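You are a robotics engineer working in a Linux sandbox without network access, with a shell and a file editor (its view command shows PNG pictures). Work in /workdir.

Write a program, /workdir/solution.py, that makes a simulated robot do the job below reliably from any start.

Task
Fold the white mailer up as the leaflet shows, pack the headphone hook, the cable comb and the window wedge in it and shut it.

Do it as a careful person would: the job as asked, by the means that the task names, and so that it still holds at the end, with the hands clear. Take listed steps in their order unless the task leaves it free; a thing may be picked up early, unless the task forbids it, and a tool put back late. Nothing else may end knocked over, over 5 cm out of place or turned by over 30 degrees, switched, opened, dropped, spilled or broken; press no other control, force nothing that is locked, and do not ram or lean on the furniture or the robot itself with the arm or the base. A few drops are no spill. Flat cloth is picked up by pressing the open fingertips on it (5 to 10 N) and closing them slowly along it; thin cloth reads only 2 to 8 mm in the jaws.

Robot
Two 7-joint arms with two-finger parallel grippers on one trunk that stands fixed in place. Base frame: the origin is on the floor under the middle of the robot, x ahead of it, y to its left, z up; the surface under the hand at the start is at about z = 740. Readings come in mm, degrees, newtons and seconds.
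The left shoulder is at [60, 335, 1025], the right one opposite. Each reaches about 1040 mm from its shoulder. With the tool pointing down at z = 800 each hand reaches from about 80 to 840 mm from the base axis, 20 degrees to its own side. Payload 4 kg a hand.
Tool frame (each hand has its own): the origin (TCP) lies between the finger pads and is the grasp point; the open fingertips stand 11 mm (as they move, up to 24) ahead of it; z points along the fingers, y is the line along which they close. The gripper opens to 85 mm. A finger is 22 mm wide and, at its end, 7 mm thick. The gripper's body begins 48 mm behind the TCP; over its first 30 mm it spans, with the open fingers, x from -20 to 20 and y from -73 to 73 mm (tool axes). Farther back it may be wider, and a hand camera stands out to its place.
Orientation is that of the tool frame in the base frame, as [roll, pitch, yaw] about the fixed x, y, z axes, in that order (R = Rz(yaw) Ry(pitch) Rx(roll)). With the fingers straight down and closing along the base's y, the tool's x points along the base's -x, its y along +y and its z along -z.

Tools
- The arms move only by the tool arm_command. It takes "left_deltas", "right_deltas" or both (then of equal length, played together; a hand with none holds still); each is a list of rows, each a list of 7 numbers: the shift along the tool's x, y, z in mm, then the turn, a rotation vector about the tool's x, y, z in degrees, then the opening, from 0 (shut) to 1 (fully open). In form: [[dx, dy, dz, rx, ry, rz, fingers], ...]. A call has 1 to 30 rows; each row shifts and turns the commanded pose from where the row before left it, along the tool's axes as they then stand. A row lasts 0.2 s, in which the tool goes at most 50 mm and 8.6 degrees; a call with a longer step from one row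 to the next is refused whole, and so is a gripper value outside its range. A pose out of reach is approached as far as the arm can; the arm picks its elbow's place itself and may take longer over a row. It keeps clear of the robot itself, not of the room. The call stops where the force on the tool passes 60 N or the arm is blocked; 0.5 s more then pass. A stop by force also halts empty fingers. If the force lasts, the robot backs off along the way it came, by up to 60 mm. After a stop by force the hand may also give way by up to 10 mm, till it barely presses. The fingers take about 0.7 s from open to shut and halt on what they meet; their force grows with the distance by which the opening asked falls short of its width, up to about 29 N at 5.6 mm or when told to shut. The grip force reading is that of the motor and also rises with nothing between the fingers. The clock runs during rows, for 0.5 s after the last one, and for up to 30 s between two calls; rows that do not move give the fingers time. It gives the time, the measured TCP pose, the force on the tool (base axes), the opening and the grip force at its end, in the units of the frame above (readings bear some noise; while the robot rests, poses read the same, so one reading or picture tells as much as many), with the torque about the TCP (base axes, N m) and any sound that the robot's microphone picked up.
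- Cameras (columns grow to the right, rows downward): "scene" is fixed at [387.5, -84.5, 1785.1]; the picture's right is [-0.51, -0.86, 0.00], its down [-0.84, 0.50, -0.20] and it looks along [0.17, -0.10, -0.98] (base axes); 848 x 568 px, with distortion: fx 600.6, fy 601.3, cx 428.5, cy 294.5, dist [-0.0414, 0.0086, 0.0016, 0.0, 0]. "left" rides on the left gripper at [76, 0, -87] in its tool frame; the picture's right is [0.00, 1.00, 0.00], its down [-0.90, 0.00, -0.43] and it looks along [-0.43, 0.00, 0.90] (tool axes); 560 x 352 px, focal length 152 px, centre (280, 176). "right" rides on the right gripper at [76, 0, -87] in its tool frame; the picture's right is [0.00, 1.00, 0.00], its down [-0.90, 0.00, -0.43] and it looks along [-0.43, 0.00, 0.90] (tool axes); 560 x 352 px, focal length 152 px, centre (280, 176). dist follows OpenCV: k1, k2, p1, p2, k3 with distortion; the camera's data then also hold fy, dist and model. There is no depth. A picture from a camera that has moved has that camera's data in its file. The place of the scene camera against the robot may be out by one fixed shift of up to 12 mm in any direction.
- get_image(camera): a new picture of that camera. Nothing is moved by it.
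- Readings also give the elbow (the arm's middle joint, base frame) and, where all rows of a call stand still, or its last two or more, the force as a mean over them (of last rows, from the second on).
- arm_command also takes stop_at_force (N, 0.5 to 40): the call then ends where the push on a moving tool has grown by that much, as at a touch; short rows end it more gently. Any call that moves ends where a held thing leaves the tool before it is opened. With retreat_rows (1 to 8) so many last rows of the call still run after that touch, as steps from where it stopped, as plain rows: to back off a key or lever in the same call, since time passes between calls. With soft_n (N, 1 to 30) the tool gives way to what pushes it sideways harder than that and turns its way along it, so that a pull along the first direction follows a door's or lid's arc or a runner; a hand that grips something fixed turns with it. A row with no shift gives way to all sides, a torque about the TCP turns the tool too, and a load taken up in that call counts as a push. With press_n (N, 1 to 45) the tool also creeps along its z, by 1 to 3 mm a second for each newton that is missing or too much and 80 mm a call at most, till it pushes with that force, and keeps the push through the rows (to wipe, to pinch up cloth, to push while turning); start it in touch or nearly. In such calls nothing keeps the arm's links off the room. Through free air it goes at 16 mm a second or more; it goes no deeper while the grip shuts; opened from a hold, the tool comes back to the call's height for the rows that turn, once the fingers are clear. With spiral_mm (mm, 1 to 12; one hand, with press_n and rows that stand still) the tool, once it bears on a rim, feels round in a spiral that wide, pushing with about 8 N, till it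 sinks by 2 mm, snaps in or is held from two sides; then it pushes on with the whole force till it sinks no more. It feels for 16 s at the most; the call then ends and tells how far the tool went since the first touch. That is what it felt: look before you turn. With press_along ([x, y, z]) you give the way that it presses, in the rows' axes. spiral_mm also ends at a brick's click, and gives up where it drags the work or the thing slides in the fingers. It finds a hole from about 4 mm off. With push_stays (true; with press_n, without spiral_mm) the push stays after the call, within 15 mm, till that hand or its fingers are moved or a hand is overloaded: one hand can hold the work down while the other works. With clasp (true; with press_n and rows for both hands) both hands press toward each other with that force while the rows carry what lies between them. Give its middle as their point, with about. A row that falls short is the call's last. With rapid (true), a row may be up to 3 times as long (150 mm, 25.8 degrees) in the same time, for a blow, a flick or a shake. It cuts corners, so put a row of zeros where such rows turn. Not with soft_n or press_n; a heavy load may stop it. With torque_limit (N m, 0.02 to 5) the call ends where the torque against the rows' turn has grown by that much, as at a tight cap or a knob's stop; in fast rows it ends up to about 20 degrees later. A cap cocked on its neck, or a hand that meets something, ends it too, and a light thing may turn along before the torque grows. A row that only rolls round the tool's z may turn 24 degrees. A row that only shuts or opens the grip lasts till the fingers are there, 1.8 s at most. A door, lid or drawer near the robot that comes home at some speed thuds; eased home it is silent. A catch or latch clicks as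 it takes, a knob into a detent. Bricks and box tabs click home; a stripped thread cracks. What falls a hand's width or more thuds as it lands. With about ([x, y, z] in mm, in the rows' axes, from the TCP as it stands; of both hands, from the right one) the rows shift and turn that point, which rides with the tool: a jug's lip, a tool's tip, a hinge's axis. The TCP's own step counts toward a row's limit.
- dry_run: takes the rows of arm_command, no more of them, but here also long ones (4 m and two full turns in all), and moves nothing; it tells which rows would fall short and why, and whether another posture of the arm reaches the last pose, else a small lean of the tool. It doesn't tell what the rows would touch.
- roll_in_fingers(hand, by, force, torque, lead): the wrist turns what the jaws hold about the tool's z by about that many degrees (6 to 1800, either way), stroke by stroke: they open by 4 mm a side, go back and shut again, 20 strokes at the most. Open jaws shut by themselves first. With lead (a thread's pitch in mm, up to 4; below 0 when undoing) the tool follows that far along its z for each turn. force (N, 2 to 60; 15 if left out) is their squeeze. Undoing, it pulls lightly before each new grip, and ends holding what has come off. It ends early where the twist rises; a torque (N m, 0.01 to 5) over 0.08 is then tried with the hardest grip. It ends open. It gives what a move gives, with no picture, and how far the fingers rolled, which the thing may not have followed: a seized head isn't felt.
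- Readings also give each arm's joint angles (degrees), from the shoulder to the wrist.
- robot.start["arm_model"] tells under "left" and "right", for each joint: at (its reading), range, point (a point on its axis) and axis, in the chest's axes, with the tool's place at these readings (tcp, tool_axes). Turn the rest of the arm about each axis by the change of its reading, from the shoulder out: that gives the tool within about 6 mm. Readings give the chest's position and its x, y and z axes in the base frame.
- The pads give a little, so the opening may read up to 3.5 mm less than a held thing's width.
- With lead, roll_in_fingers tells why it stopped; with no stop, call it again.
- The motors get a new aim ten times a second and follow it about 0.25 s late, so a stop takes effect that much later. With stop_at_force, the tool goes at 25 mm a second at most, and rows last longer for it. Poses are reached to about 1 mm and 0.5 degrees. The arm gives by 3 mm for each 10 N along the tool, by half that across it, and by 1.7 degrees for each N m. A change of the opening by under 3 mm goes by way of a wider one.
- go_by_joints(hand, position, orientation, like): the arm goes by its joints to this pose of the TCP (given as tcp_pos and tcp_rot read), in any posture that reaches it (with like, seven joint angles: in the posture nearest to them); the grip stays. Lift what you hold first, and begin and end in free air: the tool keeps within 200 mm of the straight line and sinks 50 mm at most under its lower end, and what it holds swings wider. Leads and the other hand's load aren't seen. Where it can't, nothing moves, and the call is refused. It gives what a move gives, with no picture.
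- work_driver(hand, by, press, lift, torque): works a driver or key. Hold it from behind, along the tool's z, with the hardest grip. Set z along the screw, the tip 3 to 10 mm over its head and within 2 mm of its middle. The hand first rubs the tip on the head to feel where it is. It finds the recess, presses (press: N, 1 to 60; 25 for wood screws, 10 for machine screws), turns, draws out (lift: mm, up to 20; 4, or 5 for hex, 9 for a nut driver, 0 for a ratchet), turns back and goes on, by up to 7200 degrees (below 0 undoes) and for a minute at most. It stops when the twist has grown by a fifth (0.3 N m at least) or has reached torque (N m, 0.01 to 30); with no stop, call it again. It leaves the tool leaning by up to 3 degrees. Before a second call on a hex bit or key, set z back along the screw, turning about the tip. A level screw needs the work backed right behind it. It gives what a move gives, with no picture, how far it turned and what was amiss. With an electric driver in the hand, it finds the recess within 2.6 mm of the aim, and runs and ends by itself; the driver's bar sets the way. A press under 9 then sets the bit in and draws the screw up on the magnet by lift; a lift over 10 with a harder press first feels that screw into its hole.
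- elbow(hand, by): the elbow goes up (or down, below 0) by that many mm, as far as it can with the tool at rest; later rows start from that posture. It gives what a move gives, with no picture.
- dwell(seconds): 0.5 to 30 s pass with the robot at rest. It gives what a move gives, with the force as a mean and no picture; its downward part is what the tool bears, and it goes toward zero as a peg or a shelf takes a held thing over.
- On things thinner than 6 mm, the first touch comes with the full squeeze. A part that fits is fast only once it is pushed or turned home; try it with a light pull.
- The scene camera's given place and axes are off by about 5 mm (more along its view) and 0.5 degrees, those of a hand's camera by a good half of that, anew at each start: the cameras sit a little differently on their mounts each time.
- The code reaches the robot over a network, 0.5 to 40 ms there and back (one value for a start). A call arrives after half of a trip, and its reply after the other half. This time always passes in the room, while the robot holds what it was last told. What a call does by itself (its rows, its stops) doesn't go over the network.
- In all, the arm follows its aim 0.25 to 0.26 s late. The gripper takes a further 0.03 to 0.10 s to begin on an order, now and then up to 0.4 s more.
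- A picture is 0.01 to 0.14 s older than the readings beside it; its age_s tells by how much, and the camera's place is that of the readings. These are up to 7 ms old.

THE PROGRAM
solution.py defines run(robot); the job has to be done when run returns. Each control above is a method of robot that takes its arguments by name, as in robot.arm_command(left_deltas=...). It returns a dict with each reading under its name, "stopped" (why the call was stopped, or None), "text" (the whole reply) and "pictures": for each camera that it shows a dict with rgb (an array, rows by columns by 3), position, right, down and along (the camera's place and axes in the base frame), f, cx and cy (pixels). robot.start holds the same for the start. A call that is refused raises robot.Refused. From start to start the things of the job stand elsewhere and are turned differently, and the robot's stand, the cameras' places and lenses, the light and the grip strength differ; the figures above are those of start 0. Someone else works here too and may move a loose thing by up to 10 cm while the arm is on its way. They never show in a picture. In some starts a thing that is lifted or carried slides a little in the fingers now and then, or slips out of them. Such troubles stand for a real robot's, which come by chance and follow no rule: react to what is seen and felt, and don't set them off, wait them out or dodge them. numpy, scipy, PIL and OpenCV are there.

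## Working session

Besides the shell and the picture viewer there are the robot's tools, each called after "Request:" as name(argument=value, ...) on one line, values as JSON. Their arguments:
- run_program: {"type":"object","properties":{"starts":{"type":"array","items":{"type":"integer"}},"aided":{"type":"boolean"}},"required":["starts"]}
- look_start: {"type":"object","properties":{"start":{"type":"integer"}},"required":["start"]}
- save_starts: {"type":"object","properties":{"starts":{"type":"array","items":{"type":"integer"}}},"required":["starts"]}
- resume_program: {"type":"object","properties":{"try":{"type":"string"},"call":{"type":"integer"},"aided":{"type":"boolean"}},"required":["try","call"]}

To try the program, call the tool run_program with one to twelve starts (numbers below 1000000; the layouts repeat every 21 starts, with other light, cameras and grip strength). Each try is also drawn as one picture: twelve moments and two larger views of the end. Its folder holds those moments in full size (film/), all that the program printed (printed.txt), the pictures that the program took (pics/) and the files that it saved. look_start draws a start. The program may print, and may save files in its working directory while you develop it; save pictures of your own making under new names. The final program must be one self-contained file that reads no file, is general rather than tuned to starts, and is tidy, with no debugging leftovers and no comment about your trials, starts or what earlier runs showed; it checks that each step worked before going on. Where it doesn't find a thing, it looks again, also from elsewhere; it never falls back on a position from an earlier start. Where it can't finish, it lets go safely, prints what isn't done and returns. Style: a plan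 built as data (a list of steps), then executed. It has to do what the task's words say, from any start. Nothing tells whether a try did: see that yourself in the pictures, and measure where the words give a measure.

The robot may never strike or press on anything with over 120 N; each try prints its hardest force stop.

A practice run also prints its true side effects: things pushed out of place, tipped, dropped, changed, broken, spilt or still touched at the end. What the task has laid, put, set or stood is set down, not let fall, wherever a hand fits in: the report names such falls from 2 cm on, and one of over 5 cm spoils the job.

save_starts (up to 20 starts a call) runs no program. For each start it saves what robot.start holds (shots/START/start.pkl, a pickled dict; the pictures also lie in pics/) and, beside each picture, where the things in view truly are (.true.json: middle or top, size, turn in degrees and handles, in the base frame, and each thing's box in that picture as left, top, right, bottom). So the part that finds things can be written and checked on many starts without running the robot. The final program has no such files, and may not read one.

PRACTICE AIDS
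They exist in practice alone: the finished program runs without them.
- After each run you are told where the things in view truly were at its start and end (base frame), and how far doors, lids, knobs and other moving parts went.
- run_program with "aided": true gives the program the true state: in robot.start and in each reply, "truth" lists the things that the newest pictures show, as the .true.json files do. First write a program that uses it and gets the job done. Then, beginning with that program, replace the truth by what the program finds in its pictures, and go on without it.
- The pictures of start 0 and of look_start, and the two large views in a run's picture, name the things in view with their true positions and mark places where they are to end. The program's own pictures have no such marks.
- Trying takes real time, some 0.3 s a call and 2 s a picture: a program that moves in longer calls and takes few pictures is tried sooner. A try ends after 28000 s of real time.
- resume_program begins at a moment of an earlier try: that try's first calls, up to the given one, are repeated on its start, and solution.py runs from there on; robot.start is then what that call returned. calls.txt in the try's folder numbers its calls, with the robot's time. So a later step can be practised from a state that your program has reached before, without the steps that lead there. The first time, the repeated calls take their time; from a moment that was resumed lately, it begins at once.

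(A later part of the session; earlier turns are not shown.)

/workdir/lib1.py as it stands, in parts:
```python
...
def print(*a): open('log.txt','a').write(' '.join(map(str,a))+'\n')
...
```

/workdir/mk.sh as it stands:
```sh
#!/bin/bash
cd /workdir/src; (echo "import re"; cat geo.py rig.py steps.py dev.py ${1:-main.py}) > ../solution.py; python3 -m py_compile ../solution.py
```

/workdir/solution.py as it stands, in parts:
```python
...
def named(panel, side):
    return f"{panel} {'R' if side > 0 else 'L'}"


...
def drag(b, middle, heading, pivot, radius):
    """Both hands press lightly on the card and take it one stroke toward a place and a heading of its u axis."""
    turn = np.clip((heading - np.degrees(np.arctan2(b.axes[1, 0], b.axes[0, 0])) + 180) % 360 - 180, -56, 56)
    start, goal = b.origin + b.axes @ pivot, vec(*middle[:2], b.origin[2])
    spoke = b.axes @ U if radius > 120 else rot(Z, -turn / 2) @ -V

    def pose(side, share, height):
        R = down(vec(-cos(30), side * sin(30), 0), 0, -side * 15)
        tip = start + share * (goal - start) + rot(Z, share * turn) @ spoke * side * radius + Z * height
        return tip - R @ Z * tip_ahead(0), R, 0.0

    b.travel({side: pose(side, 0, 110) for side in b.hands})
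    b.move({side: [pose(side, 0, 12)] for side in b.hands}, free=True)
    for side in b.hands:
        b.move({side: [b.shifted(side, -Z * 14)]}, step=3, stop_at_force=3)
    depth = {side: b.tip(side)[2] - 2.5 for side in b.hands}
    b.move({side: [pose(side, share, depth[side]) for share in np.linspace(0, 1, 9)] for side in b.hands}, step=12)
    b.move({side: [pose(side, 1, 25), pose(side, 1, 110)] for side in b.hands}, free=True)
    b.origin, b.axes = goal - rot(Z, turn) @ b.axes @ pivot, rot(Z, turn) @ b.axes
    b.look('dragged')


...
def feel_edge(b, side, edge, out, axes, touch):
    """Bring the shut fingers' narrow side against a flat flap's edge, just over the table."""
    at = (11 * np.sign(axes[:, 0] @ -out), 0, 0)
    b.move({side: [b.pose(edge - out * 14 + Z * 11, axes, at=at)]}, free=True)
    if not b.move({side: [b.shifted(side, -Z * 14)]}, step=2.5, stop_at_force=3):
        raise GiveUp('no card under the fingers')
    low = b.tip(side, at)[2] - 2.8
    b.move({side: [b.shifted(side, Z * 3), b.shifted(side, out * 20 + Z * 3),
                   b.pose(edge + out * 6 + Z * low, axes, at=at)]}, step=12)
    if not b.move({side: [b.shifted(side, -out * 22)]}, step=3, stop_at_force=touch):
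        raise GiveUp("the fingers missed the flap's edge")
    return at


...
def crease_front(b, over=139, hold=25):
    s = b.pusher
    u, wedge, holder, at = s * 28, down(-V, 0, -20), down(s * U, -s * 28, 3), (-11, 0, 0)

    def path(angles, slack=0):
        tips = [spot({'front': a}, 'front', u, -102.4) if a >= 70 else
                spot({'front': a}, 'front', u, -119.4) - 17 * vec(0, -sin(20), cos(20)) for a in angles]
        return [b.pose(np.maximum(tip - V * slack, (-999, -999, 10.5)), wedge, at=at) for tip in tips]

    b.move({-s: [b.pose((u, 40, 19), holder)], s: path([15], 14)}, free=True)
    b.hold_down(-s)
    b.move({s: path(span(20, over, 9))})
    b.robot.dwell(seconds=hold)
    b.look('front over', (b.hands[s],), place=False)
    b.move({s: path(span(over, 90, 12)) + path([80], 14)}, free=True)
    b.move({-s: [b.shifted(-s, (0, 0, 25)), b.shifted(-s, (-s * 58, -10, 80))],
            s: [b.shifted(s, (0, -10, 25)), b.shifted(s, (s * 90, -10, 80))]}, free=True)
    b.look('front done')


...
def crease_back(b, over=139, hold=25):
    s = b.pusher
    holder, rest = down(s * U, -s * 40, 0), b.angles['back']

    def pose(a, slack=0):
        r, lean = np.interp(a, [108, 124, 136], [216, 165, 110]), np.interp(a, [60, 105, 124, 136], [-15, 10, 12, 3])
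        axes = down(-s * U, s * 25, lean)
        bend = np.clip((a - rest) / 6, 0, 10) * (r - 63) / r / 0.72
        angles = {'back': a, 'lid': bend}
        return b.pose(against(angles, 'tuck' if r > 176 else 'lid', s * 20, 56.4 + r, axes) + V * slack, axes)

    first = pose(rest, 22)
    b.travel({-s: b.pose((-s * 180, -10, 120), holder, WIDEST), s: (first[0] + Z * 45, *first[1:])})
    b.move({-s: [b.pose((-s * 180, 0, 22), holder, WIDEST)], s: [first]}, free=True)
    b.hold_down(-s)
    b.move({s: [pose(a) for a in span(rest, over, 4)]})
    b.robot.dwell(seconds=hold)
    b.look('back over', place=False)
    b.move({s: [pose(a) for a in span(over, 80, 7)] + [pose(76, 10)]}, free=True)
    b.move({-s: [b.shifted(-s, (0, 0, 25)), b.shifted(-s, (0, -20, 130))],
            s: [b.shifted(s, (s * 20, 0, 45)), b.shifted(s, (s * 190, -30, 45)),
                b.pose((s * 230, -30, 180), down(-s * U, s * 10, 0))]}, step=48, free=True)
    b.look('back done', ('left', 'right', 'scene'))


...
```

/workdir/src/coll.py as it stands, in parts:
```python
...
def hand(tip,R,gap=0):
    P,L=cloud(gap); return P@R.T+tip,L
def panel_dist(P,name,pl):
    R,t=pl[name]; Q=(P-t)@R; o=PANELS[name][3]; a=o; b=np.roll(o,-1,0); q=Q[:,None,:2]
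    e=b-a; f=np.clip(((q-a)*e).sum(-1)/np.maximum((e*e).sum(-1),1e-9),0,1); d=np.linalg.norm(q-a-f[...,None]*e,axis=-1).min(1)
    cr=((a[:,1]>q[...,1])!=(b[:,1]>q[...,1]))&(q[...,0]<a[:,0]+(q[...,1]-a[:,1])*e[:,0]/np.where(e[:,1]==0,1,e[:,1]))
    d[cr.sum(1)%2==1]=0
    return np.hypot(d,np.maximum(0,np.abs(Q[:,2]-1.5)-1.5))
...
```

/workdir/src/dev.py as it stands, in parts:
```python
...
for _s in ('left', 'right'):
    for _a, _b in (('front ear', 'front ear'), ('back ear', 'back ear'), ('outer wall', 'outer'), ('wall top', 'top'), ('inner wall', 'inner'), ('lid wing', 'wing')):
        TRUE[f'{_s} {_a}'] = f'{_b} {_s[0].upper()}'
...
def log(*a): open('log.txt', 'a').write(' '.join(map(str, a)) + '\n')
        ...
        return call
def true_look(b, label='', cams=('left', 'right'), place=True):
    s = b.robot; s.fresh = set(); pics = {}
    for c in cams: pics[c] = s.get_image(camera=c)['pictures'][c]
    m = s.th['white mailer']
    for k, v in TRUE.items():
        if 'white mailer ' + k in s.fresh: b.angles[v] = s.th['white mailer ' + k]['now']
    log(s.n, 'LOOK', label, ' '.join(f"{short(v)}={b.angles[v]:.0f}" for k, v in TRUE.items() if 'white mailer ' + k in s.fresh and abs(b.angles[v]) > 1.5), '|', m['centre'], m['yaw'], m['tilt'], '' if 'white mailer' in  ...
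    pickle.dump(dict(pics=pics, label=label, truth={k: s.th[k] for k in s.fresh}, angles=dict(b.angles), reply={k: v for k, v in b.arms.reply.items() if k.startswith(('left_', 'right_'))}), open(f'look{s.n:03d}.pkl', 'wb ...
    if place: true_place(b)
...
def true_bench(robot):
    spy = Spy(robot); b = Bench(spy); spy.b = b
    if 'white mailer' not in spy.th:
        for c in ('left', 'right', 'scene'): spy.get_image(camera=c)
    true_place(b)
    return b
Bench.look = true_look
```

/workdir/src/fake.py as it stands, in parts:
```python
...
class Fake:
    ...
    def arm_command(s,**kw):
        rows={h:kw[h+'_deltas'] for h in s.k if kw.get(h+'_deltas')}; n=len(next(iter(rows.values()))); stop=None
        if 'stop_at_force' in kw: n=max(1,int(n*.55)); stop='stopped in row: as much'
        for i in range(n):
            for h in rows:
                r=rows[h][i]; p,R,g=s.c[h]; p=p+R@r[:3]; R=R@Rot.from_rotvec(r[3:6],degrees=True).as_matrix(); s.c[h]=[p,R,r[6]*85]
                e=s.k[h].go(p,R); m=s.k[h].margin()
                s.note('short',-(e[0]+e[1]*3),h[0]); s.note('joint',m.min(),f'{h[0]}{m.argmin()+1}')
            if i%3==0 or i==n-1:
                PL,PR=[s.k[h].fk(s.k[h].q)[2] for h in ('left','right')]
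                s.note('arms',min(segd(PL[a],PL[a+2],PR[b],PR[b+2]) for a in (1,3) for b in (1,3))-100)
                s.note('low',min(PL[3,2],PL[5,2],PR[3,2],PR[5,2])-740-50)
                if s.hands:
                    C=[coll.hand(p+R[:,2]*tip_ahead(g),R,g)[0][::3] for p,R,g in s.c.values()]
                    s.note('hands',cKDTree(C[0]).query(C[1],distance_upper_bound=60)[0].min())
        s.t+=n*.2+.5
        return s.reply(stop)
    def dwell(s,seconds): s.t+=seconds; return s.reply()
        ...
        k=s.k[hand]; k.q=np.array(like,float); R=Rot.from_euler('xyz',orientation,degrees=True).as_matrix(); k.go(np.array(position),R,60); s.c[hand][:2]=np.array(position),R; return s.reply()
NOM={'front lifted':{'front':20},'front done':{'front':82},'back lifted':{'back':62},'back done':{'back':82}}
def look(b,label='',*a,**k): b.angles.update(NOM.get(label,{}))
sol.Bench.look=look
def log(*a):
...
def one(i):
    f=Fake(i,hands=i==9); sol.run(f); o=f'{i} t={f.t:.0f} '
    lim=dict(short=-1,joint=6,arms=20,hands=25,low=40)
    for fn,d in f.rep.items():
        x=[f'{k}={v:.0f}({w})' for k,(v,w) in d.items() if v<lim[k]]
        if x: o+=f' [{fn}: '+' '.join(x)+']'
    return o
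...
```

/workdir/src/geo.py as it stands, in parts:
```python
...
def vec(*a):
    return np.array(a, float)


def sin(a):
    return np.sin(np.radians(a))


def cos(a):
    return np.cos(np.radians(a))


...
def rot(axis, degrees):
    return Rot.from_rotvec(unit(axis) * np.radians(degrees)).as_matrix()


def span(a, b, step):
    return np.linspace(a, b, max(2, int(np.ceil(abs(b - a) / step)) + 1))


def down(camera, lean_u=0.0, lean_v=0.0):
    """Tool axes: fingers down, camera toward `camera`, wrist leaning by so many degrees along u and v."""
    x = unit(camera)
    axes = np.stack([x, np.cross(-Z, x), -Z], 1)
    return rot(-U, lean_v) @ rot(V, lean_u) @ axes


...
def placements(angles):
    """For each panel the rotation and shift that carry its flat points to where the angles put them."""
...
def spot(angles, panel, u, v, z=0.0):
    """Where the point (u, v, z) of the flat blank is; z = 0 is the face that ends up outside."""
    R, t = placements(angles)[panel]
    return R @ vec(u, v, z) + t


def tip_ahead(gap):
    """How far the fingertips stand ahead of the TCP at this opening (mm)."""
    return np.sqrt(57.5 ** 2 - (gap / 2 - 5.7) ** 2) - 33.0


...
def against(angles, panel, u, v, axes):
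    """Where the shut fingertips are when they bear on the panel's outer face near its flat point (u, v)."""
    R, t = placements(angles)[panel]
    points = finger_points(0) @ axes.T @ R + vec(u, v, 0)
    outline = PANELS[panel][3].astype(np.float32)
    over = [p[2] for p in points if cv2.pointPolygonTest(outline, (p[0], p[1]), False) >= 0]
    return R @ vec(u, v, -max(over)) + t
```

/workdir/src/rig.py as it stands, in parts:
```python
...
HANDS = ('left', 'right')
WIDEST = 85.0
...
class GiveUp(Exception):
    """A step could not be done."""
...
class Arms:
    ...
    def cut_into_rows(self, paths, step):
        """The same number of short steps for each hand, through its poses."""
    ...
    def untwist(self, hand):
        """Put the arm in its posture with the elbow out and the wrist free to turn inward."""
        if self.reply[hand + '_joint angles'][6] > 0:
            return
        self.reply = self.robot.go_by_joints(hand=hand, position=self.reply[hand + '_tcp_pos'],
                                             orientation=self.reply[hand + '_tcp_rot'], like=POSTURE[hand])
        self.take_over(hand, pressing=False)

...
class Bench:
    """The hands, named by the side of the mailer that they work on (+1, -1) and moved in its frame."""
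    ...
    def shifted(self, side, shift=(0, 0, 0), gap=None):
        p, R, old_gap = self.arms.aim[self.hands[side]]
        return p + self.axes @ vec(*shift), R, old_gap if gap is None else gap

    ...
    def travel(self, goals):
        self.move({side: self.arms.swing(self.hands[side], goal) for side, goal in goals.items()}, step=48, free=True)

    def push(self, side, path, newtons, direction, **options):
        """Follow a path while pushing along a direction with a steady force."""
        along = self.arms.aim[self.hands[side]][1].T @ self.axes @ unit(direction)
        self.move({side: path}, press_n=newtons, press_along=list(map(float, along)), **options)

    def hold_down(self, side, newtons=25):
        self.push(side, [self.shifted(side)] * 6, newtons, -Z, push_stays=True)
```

View /workdir/tmp/rect.png

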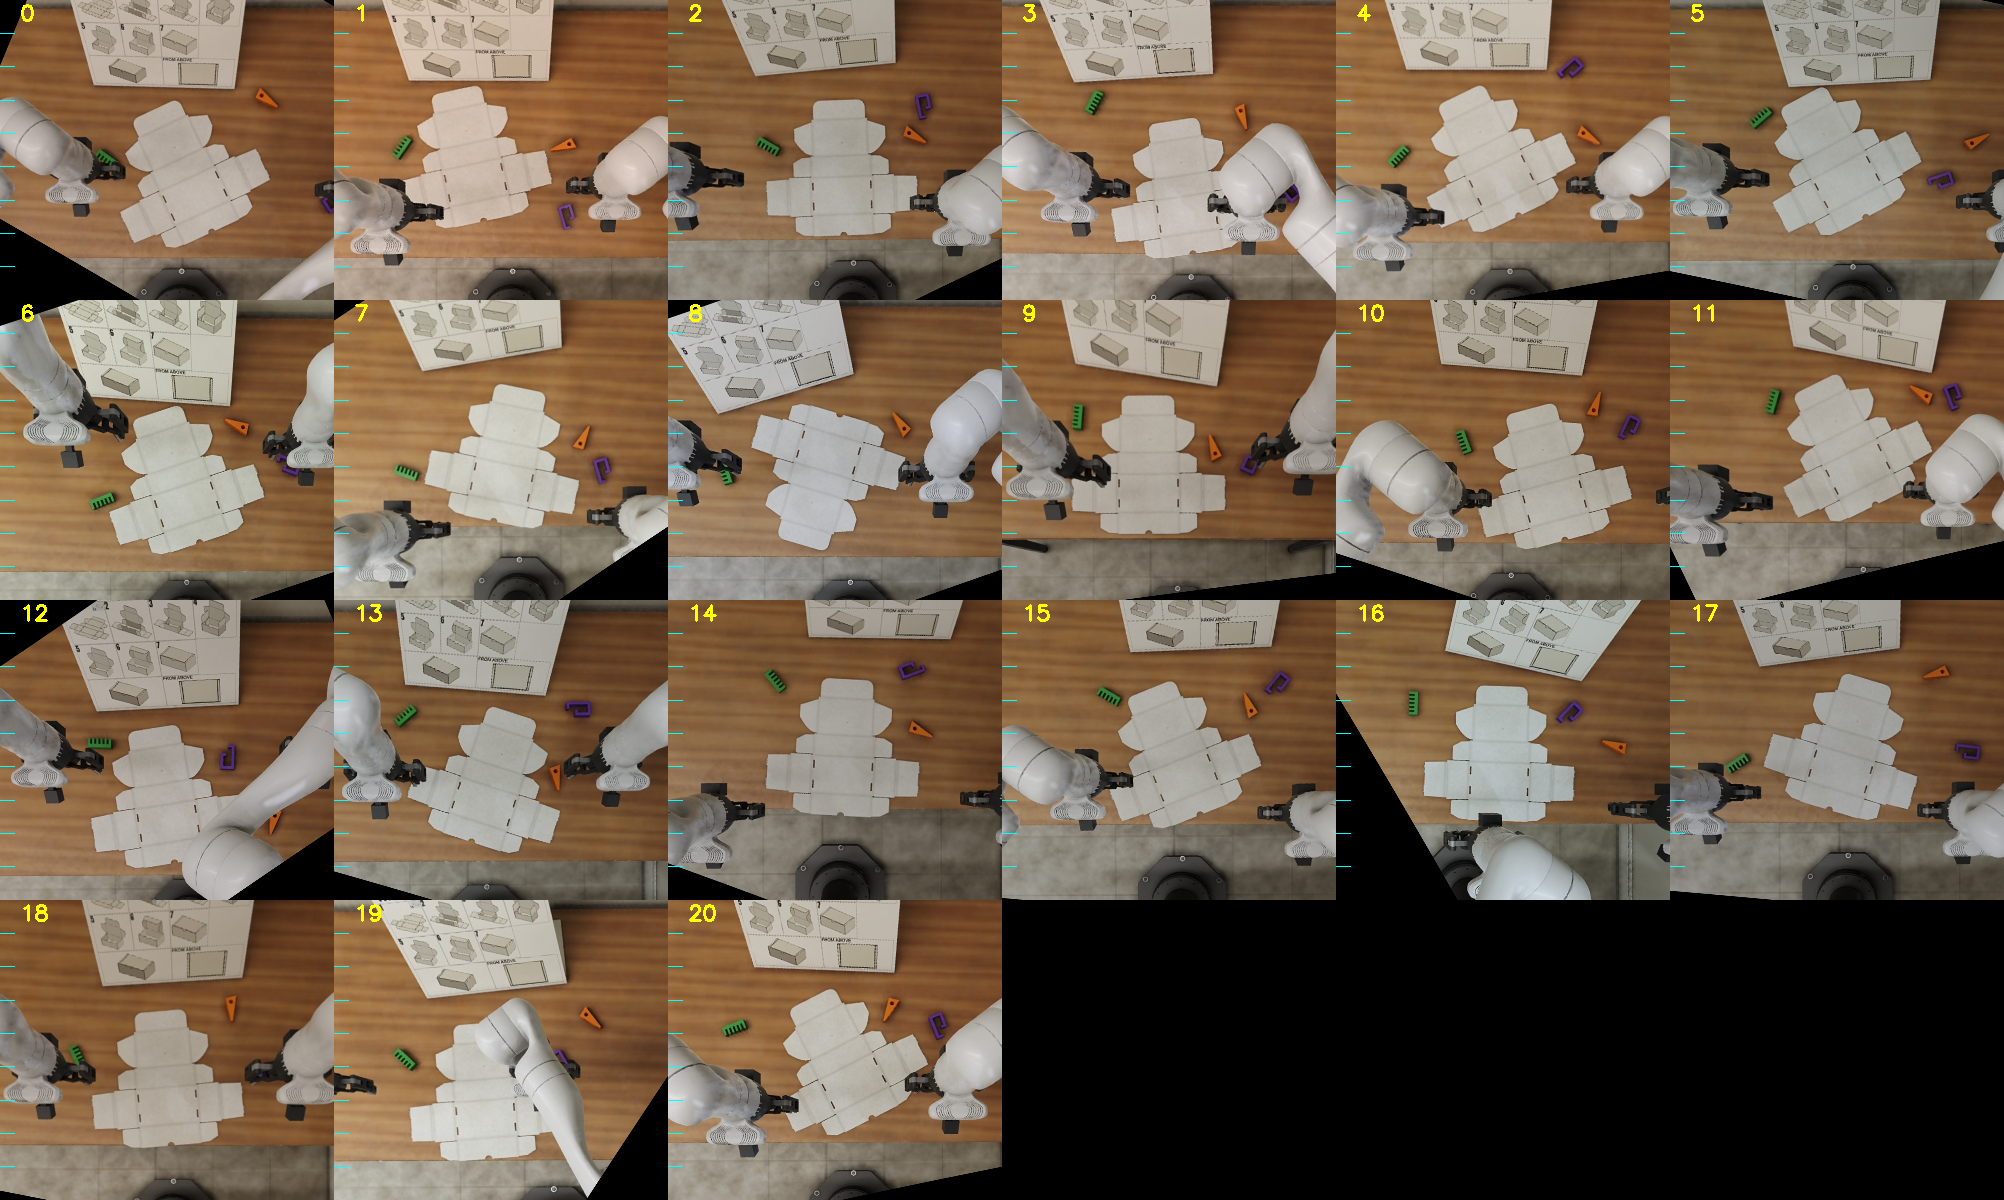

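```bash
cd /workdir
cp src/steps.py old/steps_v2.py
cat > src/steps.py <<'E'


# ---------------------------------------------------------------- folding
def named(panel, side):
    return f"{panel} {'R' if side > 0 else 'L'}"


def drag(b, middle, heading, pivot, radius):
    """Both hands press lightly on the card and take it one stroke toward a place and a heading of its u axis."""
    turn = np.clip((heading - np.degrees(np.arctan2(b.axes[1, 0], b.axes[0, 0])) + 180) % 360 - 180, -56, 56)
    start, goal = b.origin + b.axes @ pivot, vec(*middle[:2], b.origin[2])
    spoke = b.axes @ U if radius > 120 else rot(Z, -turn / 2) @ -V

    def pose(side, share, height):
        R = down(vec(-cos(30), side * sin(30), 0), 0, -side * 15)
        tip = start + share * (goal - start) + rot(Z, share * turn) @ spoke * side * radius + Z * height
        return tip - R @ Z * tip_ahead(0), R, 0.0

    b.travel({side: pose(side, 0, 110) for side in b.hands})
    b.move({side: [pose(side, 0, 12)] for side in b.hands}, free=True)
    for side in b.hands:
        b.move({side: [b.shifted(side, -Z * 14)]}, step=3, stop_at_force=3)
    depth = {side: b.tip(side)[2] - 2.5 for side in b.hands}
    b.move({side: [pose(side, share, depth[side]) for share in np.linspace(0, 1, 9)] for side in b.hands}, step=12)
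    b.move({side: [pose(side, 1, 25), pose(side, 1, 110)] for side in b.hands}, free=True)
    b.origin, b.axes = goal - rot(Z, turn) @ b.axes @ pivot, rot(Z, turn) @ b.axes
    b.look('dragged')


def turn_blank(b):
    pivot = vec(0, 45, 0)
    middle = b.origin + b.axes @ pivot - vec(45, 0, 0)
    while b.axes[1, 0] > -cos(33):
        drag(b, middle, -90, pivot, 95)


def square_up(b, nearest=0):
    middle = vec(max(b.origin[0] - 40 * abs(b.axes[0, 0]), nearest), np.clip(b.origin[1], -15, 15), 0)
    if np.linalg.norm((middle - b.origin)[:2]) > 15 or b.axes[1, 0] > -cos(5):
        drag(b, middle, -90, np.zeros(3), 190)


def ready(b, side, gap=0.0):
    """A pose beside the mailer from which the hand's camera sees it."""
    return b.pose((side * 215, -75, 170), down(-side * U - V, side * 15, -10), gap)


def lift_front(b, s=1):
    u, lifter, holder, at = s * 28, down(-V, 0, 2), down(s * U, -s * 28, 3), (-11, 0, 0)
    b.travel({-s: b.pose((-s * 60, 20, 110), holder), s: b.pose((s * 70, -115, 110), lifter)})
    b.move({-s: [b.pose((u, 0, 50), holder), b.pose((u, 0, 19), holder)],
            s: [b.pose((u, -116, 40), lifter), b.pose((u, -105, 11), lifter, at=at)]}, free=True)
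    b.hold_down(-s)
    if not b.move({s: [b.shifted(s, -Z * 14)]}, step=2.5, stop_at_force=3):
        raise GiveUp('no card under the fingers')
    low = b.tip(s, at)[2] - 3.3
    b.move({s: [b.shifted(s, Z * 3), b.shifted(s, (0, -20, 3)), b.pose((u, -125, low), lifter, at=at)]}, step=12)
    b.push(s, [b.shifted(s, V * 6)] * 8, 16, V)
    b.push(s, [b.shifted(s, (0, 63 * (1 - cos(a)), 63 * sin(a))) for a in span(2, 48, 3)], 16, V)
    b.move({s: [b.shifted(s, (0, -26, -2)), b.shifted(s, (0, -52, -14))]}, free=True)
    b.move({-s: [b.shifted(-s, (0, 0, 24)), b.pose((u, 40, 22), holder)]}, free=True)
    b.look('front lifted', {'front': 20})
    if b.angles['front'] < 12:
        raise GiveUp('the front wall did not come up')


def crease_front(b, s=1, over=144, hold=12):
    u, wedge, holder, at = s * 28, down(-V, 0, -20), down(s * U, -s * 28, 3), (-11, 0, 0)

    def path(angles, slack=0):
        tips = [spot({'front': a}, 'front', u, -102.4) if a >= 70 else
                spot({'front': a}, 'front', u, -119.4) - 17 * vec(0, -sin(20), cos(20)) for a in angles]
        return [b.pose(np.maximum(tip - V * slack, (-999, -999, 10.5)), wedge, at=at) for tip in tips]

    b.move({-s: [b.pose((u, 40, 19), holder)], s: path([15], 14)}, free=True)
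    b.hold_down(-s)
    b.move({s: path(span(20, over, 9))})
    b.robot.dwell(seconds=hold)
    b.peek('front over')
    b.move({s: path(span(over, 90, 12)) + path([80], 14)})
    b.angles['front'] = 84
    b.move({-s: [b.shifted(-s, (0, 0, 25)), b.shifted(-s, (-s * 58, -10, 100))],
            s: [b.shifted(s, (0, -10, 25)), b.shifted(s, (s * 120, -10, 80))]}, free=True)
    b.look('front done')


def front_grip(b, side, lean, gap=0.0, depth=38):
    """The pose that has the front wall between the fingers when it leans outward by so much."""
    turn = rot(U, lean)
    return b.pose(vec(side * 42, -56.4, 1.5) + turn @ Z * (63 - depth), turn @ down(-side * U, side * 20), gap)


def grip_front(b, side, other=None):
    lean = 90 - b.angles['front']
    b.travel({side: front_grip(b, side, lean, 40, -35), **({-side: other} if other else {})})
    b.move({side: [front_grip(b, side, lean, 40)]}, free=True)
    b.move({side: [front_grip(b, side, lean, gap) for gap in (28, 16, 6, 0, 0)]})
    return lean


def release_front(b, side):
    axes = b.axes.T @ b.arms.aim[b.hands[side]][1]
    b.move({side: [b.shifted(side, Z * 3, 14), b.shifted(side, Z * 8, 30), b.shifted(side, Z * 8 - axes @ Z * 70, 30)]}, free=True)


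def lift_back(b, s=1, up_to=112):
    axes = down(-s * U, s * 55, -15)
    holder = down(s * U, -s * 20, -15)

    def under_wing(a, load=1.0):
        angles = {'back': a, 'lid': 9 * load, named('wing', s): 9 * load}
        return b.pose(against(angles, named('wing', s), s * 117, 184, axes), axes)

    lean = grip_front(b, -s, b.pose((s * 190, 120, 120), axes))
    b.move({-s: [front_grip(b, -s, a) for a in span(lean, lean + 22, 6)],
            s: [b.pose((s * 165, 178, 31), axes)]})
    b.peek('tilted')
    b.move({s: [b.pose((s * 120, 178, 31), axes)]}, step=20)
    b.move({-s: [front_grip(b, -s, lean + 12)]})
    release_front(b, -s)
    b.peek('on finger')
    b.move({-s: [b.pose((-s * 30, 5, 100), holder), b.pose((-s * 30, 5, 25), holder)]})
    b.move({-s: [b.pose((-s * 30, 5, 12), holder)], s: [under_wing(12)]}, step=8)
    b.hold_down(-s, 20)
    b.peek('held')
    b.move({s: [under_wing(a) for a in span(15, up_to, 7)]})
    b.peek('back up')
    b.move({s: [under_wing(a, np.interp(a, [60, up_to], [0, 1])) for a in span(up_to, 55, 12)]})
    b.angles['back'] = 60
    b.move({-s: [b.shifted(-s, (0, 0, 25)), b.shifted(-s, (-s * 30, -10, 100))]}, free=True)
    b.look('back lifted')
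    if b.angles['back'] < 40:
        raise GiveUp('the back wall did not come up')
    over, hold = 142, 12
    holder = down(s * U, -s * 40, 0)
    b.move({-s: [b.pose((-s * 180, 0, 100), holder, WIDEST), b.pose((-s * 180, 0, 20), holder, WIDEST)]}, free=True)
    b.hold_down(-s)
    b.move({s: [under_wing(a, np.interp(a, [60, up_to], [0, 1])) for a in span(60, over, 7)]})
    b.robot.dwell(seconds=hold)
    b.peek('back over')
    b.move({s: [under_wing(a, np.interp(a, [85, over], [0, 1])) for a in span(over, 76, 12)]})
    b.angles['back'] = 84
    b.move({-s: [b.shifted(-s, (0, 0, 25)), b.shifted(-s, (0, -20, 130)), ready(b, -s)],
            s: [b.shifted(s, (s * 50, 0, 20)), b.shifted(s, (s * 90, -90, 40)), ready(b, s)]}, step=48, free=True)
    b.look('back done')


def hold_front(b, side):
    """The hand grips the front wall, sets it upright and presses the mailer on the table by it."""
    lean = grip_front(b, side, ready(b, -side))
    b.move({side: [front_grip(b, side, 0)]})
    b.hold_down(side, 15)
    b.angles['front'] = 90


def let_go(b, side):
    release_front(b, side)
    b.travel({side: ready(b, side), -side: ready(b, -side)})


EAR_SWEEPS = {'back ear': (56.4 + 20, [0, 60, 110, 150], [45, 45, 35, 30], [0, -3, -12, -20]),
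              'front ear': (-56.4 - 22, [0, 60, 110, 150], [32, 32, 32, 28], [-15, -15, -10, 0])}


def ear_pose(b, side, ear, angle, shift=(0, 0, 0)):
    v, stations, lean_u, lean_v = EAR_SWEEPS[ear]
    camera = -V - side * U * np.interp(angle, [0, 90], [0.3, 0])
    axes = down(camera, side * np.interp(angle, stations, lean_u), np.interp(angle, stations, lean_v))
    name = named(ear, side)
    tip = against({**b.angles, name: angle}, name, side * (90 + np.interp(angle, [0, 60], [42, 38])), v, axes)
    return b.pose(tip + vec(*shift), axes)


def fold_ears(b, side, over=160):
    for ear, back in (('back ear', 1), ('front ear', -1)):
        name = named(ear, side)
        first = min(0, b.angles.get(name, 0))
        path = [ear_pose(b, side, ear, first, (side * 60, back * 16, 70)),
                ear_pose(b, side, ear, first, (side * 30, back * 16, 5)),
                ear_pose(b, side, ear, first, (0, back * 14, 0))]
        b.move({side: path}, free=True)
        b.move({side: [ear_pose(b, side, ear, a) for a in span(first, over, 12)]})
        b.robot.dwell(seconds=2)
        b.peek(ear + ' over')
        b.move({side: [ear_pose(b, side, ear, a) for a in span(over, 80, 20)]})
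        b.angles[name] = 90
        b.move({side: [ear_pose(b, side, ear, 80, (side * 45, 0, 35))]}, free=True)
    b.move({side: [b.shifted(side, (side * 20, 0, 70))]}, free=True)
    b.look('ears done')


def side_angles(side, outer, bend=0.0):
    top = min(bend / 2 if bend < 30 else bend - 15, 90)
    return {named('outer', side): outer, named('top', side): top, named('inner', side): bend - top}


def raise_side(b, s):
    axes = down(-s * U, s * 55, 0)

    def under(outer, bend):
        return b.pose(against(side_angles(s, outer, bend), named('inner', s), s * 206, -5, axes), axes)

    held = front_grip(b, -s, 0)
    b.travel({s: b.pose((s * 270, -5, 90), axes)})
    b.move({-s: [(held[0] + Z * 58, *held[1:])], s: [b.pose((s * 255, -5, 29), axes)]}, step=20)
    b.peek('raised')
    b.move({s: [b.pose((s * 208, -5, 29), axes)]}, step=20)
    b.move({-s: [held], s: [under(20, 14)]}, step=12)
    b.hold_down(-s, 15)
    b.move({s: [under(a, 14) for a in span(20, 90, 8)] + [under(90, 30)]})
    b.robot.dwell(seconds=3)
    b.peek('side up')
    b.move({s: [under(70, 5), under(40, 0)]})
    b.angles.update(side_angles(s, 48))
    b.move({s: [b.shifted(s, (s * 45, 0, 10)), b.shifted(s, (s * 55, -50, 70)), ready(b, s)]}, free=True)
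    b.look('side done')


def pincer(b, s, inner_tip, lean, gap):
    """The open hand astride a side wall, given by the inner finger's tip."""
    axes = down(-V, s * lean, 0)
    return b.pose(inner_tip + s * gap / 2 * vec(cos(lean), 0, -s * sin(lean)), axes, gap)


def roll_side(b, s):
    def pose(outer, bend, slack=0):
        lean = np.interp(bend, [0, 45, 90, 135, 172], [45, 40, 30, 15, 0])
        back = np.interp(bend, [20, 90], [6, 0]) + slack
        tip = spot(side_angles(s, outer, bend), named('inner', s), s * 211, 0, -back)
        return pincer(b, s, tip, lean, min(72, (96 - s * tip[0]) / cos(lean)) if bend >= 90 else 72)

    rest = b.angles[named('outer', s)]
    first = pose(rest, 0, 14)
    b.travel({s: (first[0] + b.axes @ vec(s * 40, 0, 45), *first[1:])})
    b.move({s: [first]}, free=True)
    b.move({s: [pose(a, 14) for a in span(rest, 90, 8)] + [pose(90, a) for a in span(25, 90, 10)]})
    b.peek('flat on top')
    b.move({s: [pose(90, a) for a in span(98, 140, 7)]})
    b.peek('half down')
    b.move({s: [pose(90, a) for a in span(147, 180, 7)]})
    b.peek('down')
    b.move({s: [b.shifted(s, gap=0)] * 2})
    b.peek('squeezed')
    b.move({s: [b.shifted(s, gap=35)] * 2})
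    b.angles.update(side_angles(s, 90, 180))
    b.move({s: [b.shifted(s, Z * 90), ready(b, s)]}, free=True)
    b.look('rolled')
E
python3 - <<'E'
import re
p='/workdir/src/dev.py'; s=open(p).read()
s=s.replace("def true_look(b, label='', cams=('left', 'right'), place=True):\n    s = b.robot;","def true_look(b, label='', expect={}, cams=('left', 'right'), place=True):\n    b.angles.update(expect); s = b.robot;")
s=s.replace("Bench.look = true_look","Bench.look = true_look\ndef peek(b, label):\n    old = dict(b.angles); true_look(b, label, place=False); b.angles = old\nBench.peek = peek")
open(p,'w').write(s)
p='/workdir/src/fake.py'; s=open(p).read()
s=s.replace("NOM={'front lifted':{'front':20},'front done':{'front':82},'back lifted':{'back':62},'back done':{'back':82}}\ndef look(b,label='',*a,**k): b.angles.update(NOM.get(label,{}))\nsol.Bench.look=look",
"""def look(b,label='',expect={},*a,**k): b.angles.update(expect)
sol.Bench.look=look; sol.Bench.peek=lambda *a:None
_move=sol.Bench.move
def move(b,paths,**o):
    f=b.robot.r
    if f.hands:
        fr=sys._getframe(1)
        while fr.f_code.co_name in('travel','push','hold_down'): fr=fr.f_back
        rows=b.arms.cut_into_rows({b.hands[k]:v for k,v in paths.items()},15); best=(99,''); pl=sol.placements(b.angles); hb=(99,''); n=len(next(iter(rows.values())))
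        for i in range(n):
            C={}
            for h in sol.HANDS:
                p,R,g=rows[h][i] if h in rows else b.arms.aim[h]
                P,L=coll.hand(b.axes.T@(p+R[:,2]*tip_ahead(g)-b.origin),b.axes.T@R,g); C[h]=P,L=P[::2],L[::2]
                if h in rows and o.get('free') and i>=min(2,n-1):
                    for nm in sol.PANELS:
                        d=coll.panel_dist(P[P[:,2]<250],nm,pl) if (P[:,2]<250).any() else np.array([99]); j=d.argmin()
                        if d[j]<best[0]: best=(d[j],f'{h[0]}:{L[P[:,2]<250][j]}/{nm} {i}/{n}')
            d,j=cKDTree(C['left'][0]).query(C['right'][0],distance_upper_bound=40); k=d.argmin()
            if d[k]<hb[0]: hb=(d[k],f"{C['left'][1][j[k]]}-{C['right'][1][k]} {i}/{n}")
        if best[0]<5 or hb[0]<18: print(f'   {fr.f_code.co_name}@{fr.f_lineno}',f'card {best[0]:.0f} {best[1]}' if best[0]<5 else '',f'HANDS {hb[0]:.0f} {hb[1]}' if hb[0]<18 else '')
    return _move(b,paths,**o)
sol.Bench.move=move""")
s=s.replace("                if s.hands:\n","                if 0:\n").replace("hands=i==9","hands=i==9 and 'C' in os.environ")
open(p,'w').write(s)
E
cat > src/main.py <<'E'


def run(robot):
    b = true_bench(robot)
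    try:
        for h in HANDS: b.arms.untwist(h)
        turn_blank(b)
        square_up(b)
        lift_front(b)
        crease_front(b)
        lift_back(b)
        square_up(b, 535)
        hold_front(b, -1)
        fold_ears(b, 1)
        let_go(b, -1)
        hold_front(b, 1)
        fold_ears(b, -1)
        raise_side(b, -1)
        let_go(b, 1)
        hold_front(b, -1)
        raise_side(b, 1)
        roll_side(b, 1)
        let_go(b, -1)
        hold_front(b, 1)
        roll_side(b, -1)
        let_go(b, 1)
        b.look('end', {}, ('left', 'right', 'scene'))
    except Exception:
        log(traceback.format_exc()[-400:])
E
./mk.sh; cd src; time C=1 OMP_NUM_THREADS=1 python3 fake.py 2>&1 | cut -c1-260
```

```text
0 t=242  [roll_side: joint=6(r7@511)]
1 t=233 
2 t=240  [roll_side: joint=4(l7@511)]
3 t=242  [lift_back: joint=1(l4@392)] [fold_ears: joint=4(l7@459)] [roll_side: joint=1(r7@511)]
4 t=234  [fold_ears: joint=5(l7@459)] [roll_side: joint=1(l7@511)]
5 t=235 
6 t=241  [lift_back: joint=4(l4@392)] [fold_ears: joint=0(l7@459)] [roll_side: joint=1(l7@511)]
7 t=233  [fold_ears: joint=0(l7@458)] [roll_side: joint=0(l7@511)]
8 t=257  [lift_back: joint=6(l4@392)] [roll_side: joint=2(l7@511)]
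9 t=241  [roll_side: joint=2(l7@511)]
10 t=242  [fold_ears: joint=0(l7@459)] [roll_side: joint=1(l7@511)]
11 t=234  [roll_side: joint=4(l7@511)]
12 t=242  [lift_back: short=-23(l@392) joint=0(l4@392)] [roll_side: joint=3(r7@511)]
13 t=241  [lift_back: joint=4(l4@392)] [roll_side: joint=1(r7@511)]
14 t=225  [roll_side: joint=2(l7@511)]
15 t=233  [fold_ears: joint=5(l7@459)] [roll_side: joint=1(l7@511)]
16 t=225  [fold_ears: joint=5(l7@459)] [roll_side: joint=1(l7@511)]
17 t=233  [roll_side: joint=3(l7@511)]
18 t=240  [lift_back: joint=6(l4@392)] [fold_ears: joint=5(l7@459)] [roll_side: joint=1(l7@511)]
19 t=240  [lift_back: short=-24(l@392) joint=0(l4@392)] [roll_side: joint=1(r7@511)]
20 t=234 
real	0m38.267s
user	0m55.375s
sys	0m1.259s
```

```bash
cd /workdir; python3 - <<'E'
p='/workdir/src/steps.py'; s=open(p).read()
s=s.replace("turn @ down(-side * U, side * 20), gap)","turn @ down(-side * U, side * b.grip_lean), gap)")
s=s.replace("    lean = 90 - b.angles['front']\n","    lean, b.grip_lean = 90 - b.angles['front'], 20 if b.angles.get('back', 0) > 45 else -3\n")
open(p,'w').write(s)
E
./mk.sh; cd src; C=1 OMP_NUM_THREADS=1 python3 -u fake.py 9 12 19 2>&1 | cut -c1-260; grep -n "" ../solution.py | sed -n '330,335p'
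```

```text
   crease_front@354  HANDS 17 link-link 15/16
   crease_front@357  HANDS 17 link-link 0/8
   release_front@380 card 3 l:pad/front 3/7 
   roll_side@523  HANDS 16 cam-link 3/17
   roll_side@523  HANDS 17 link-cam 3/17
9 t=241 
12 t=242  [roll_side: joint=3(r7@511)]
19 t=240  [roll_side: joint=1(r7@511)]
330:    b.hold_down(-s)
331:    if not b.move({s: [b.shifted(s, -Z * 14)]}, step=2.5, stop_at_force=3):
332:        raise GiveUp('no card under the fingers')
333:    low = b.tip(s, at)[2] - 3.3
334:    b.move({s: [b.shifted(s, Z * 3), b.shifted(s, (0, -20, 3)), b.pose((u, -125, low), lifter, at=at)]}, step=12)
335:    b.push(s, [b.shifted(s, V * 6)] * 8, 16, V)
```

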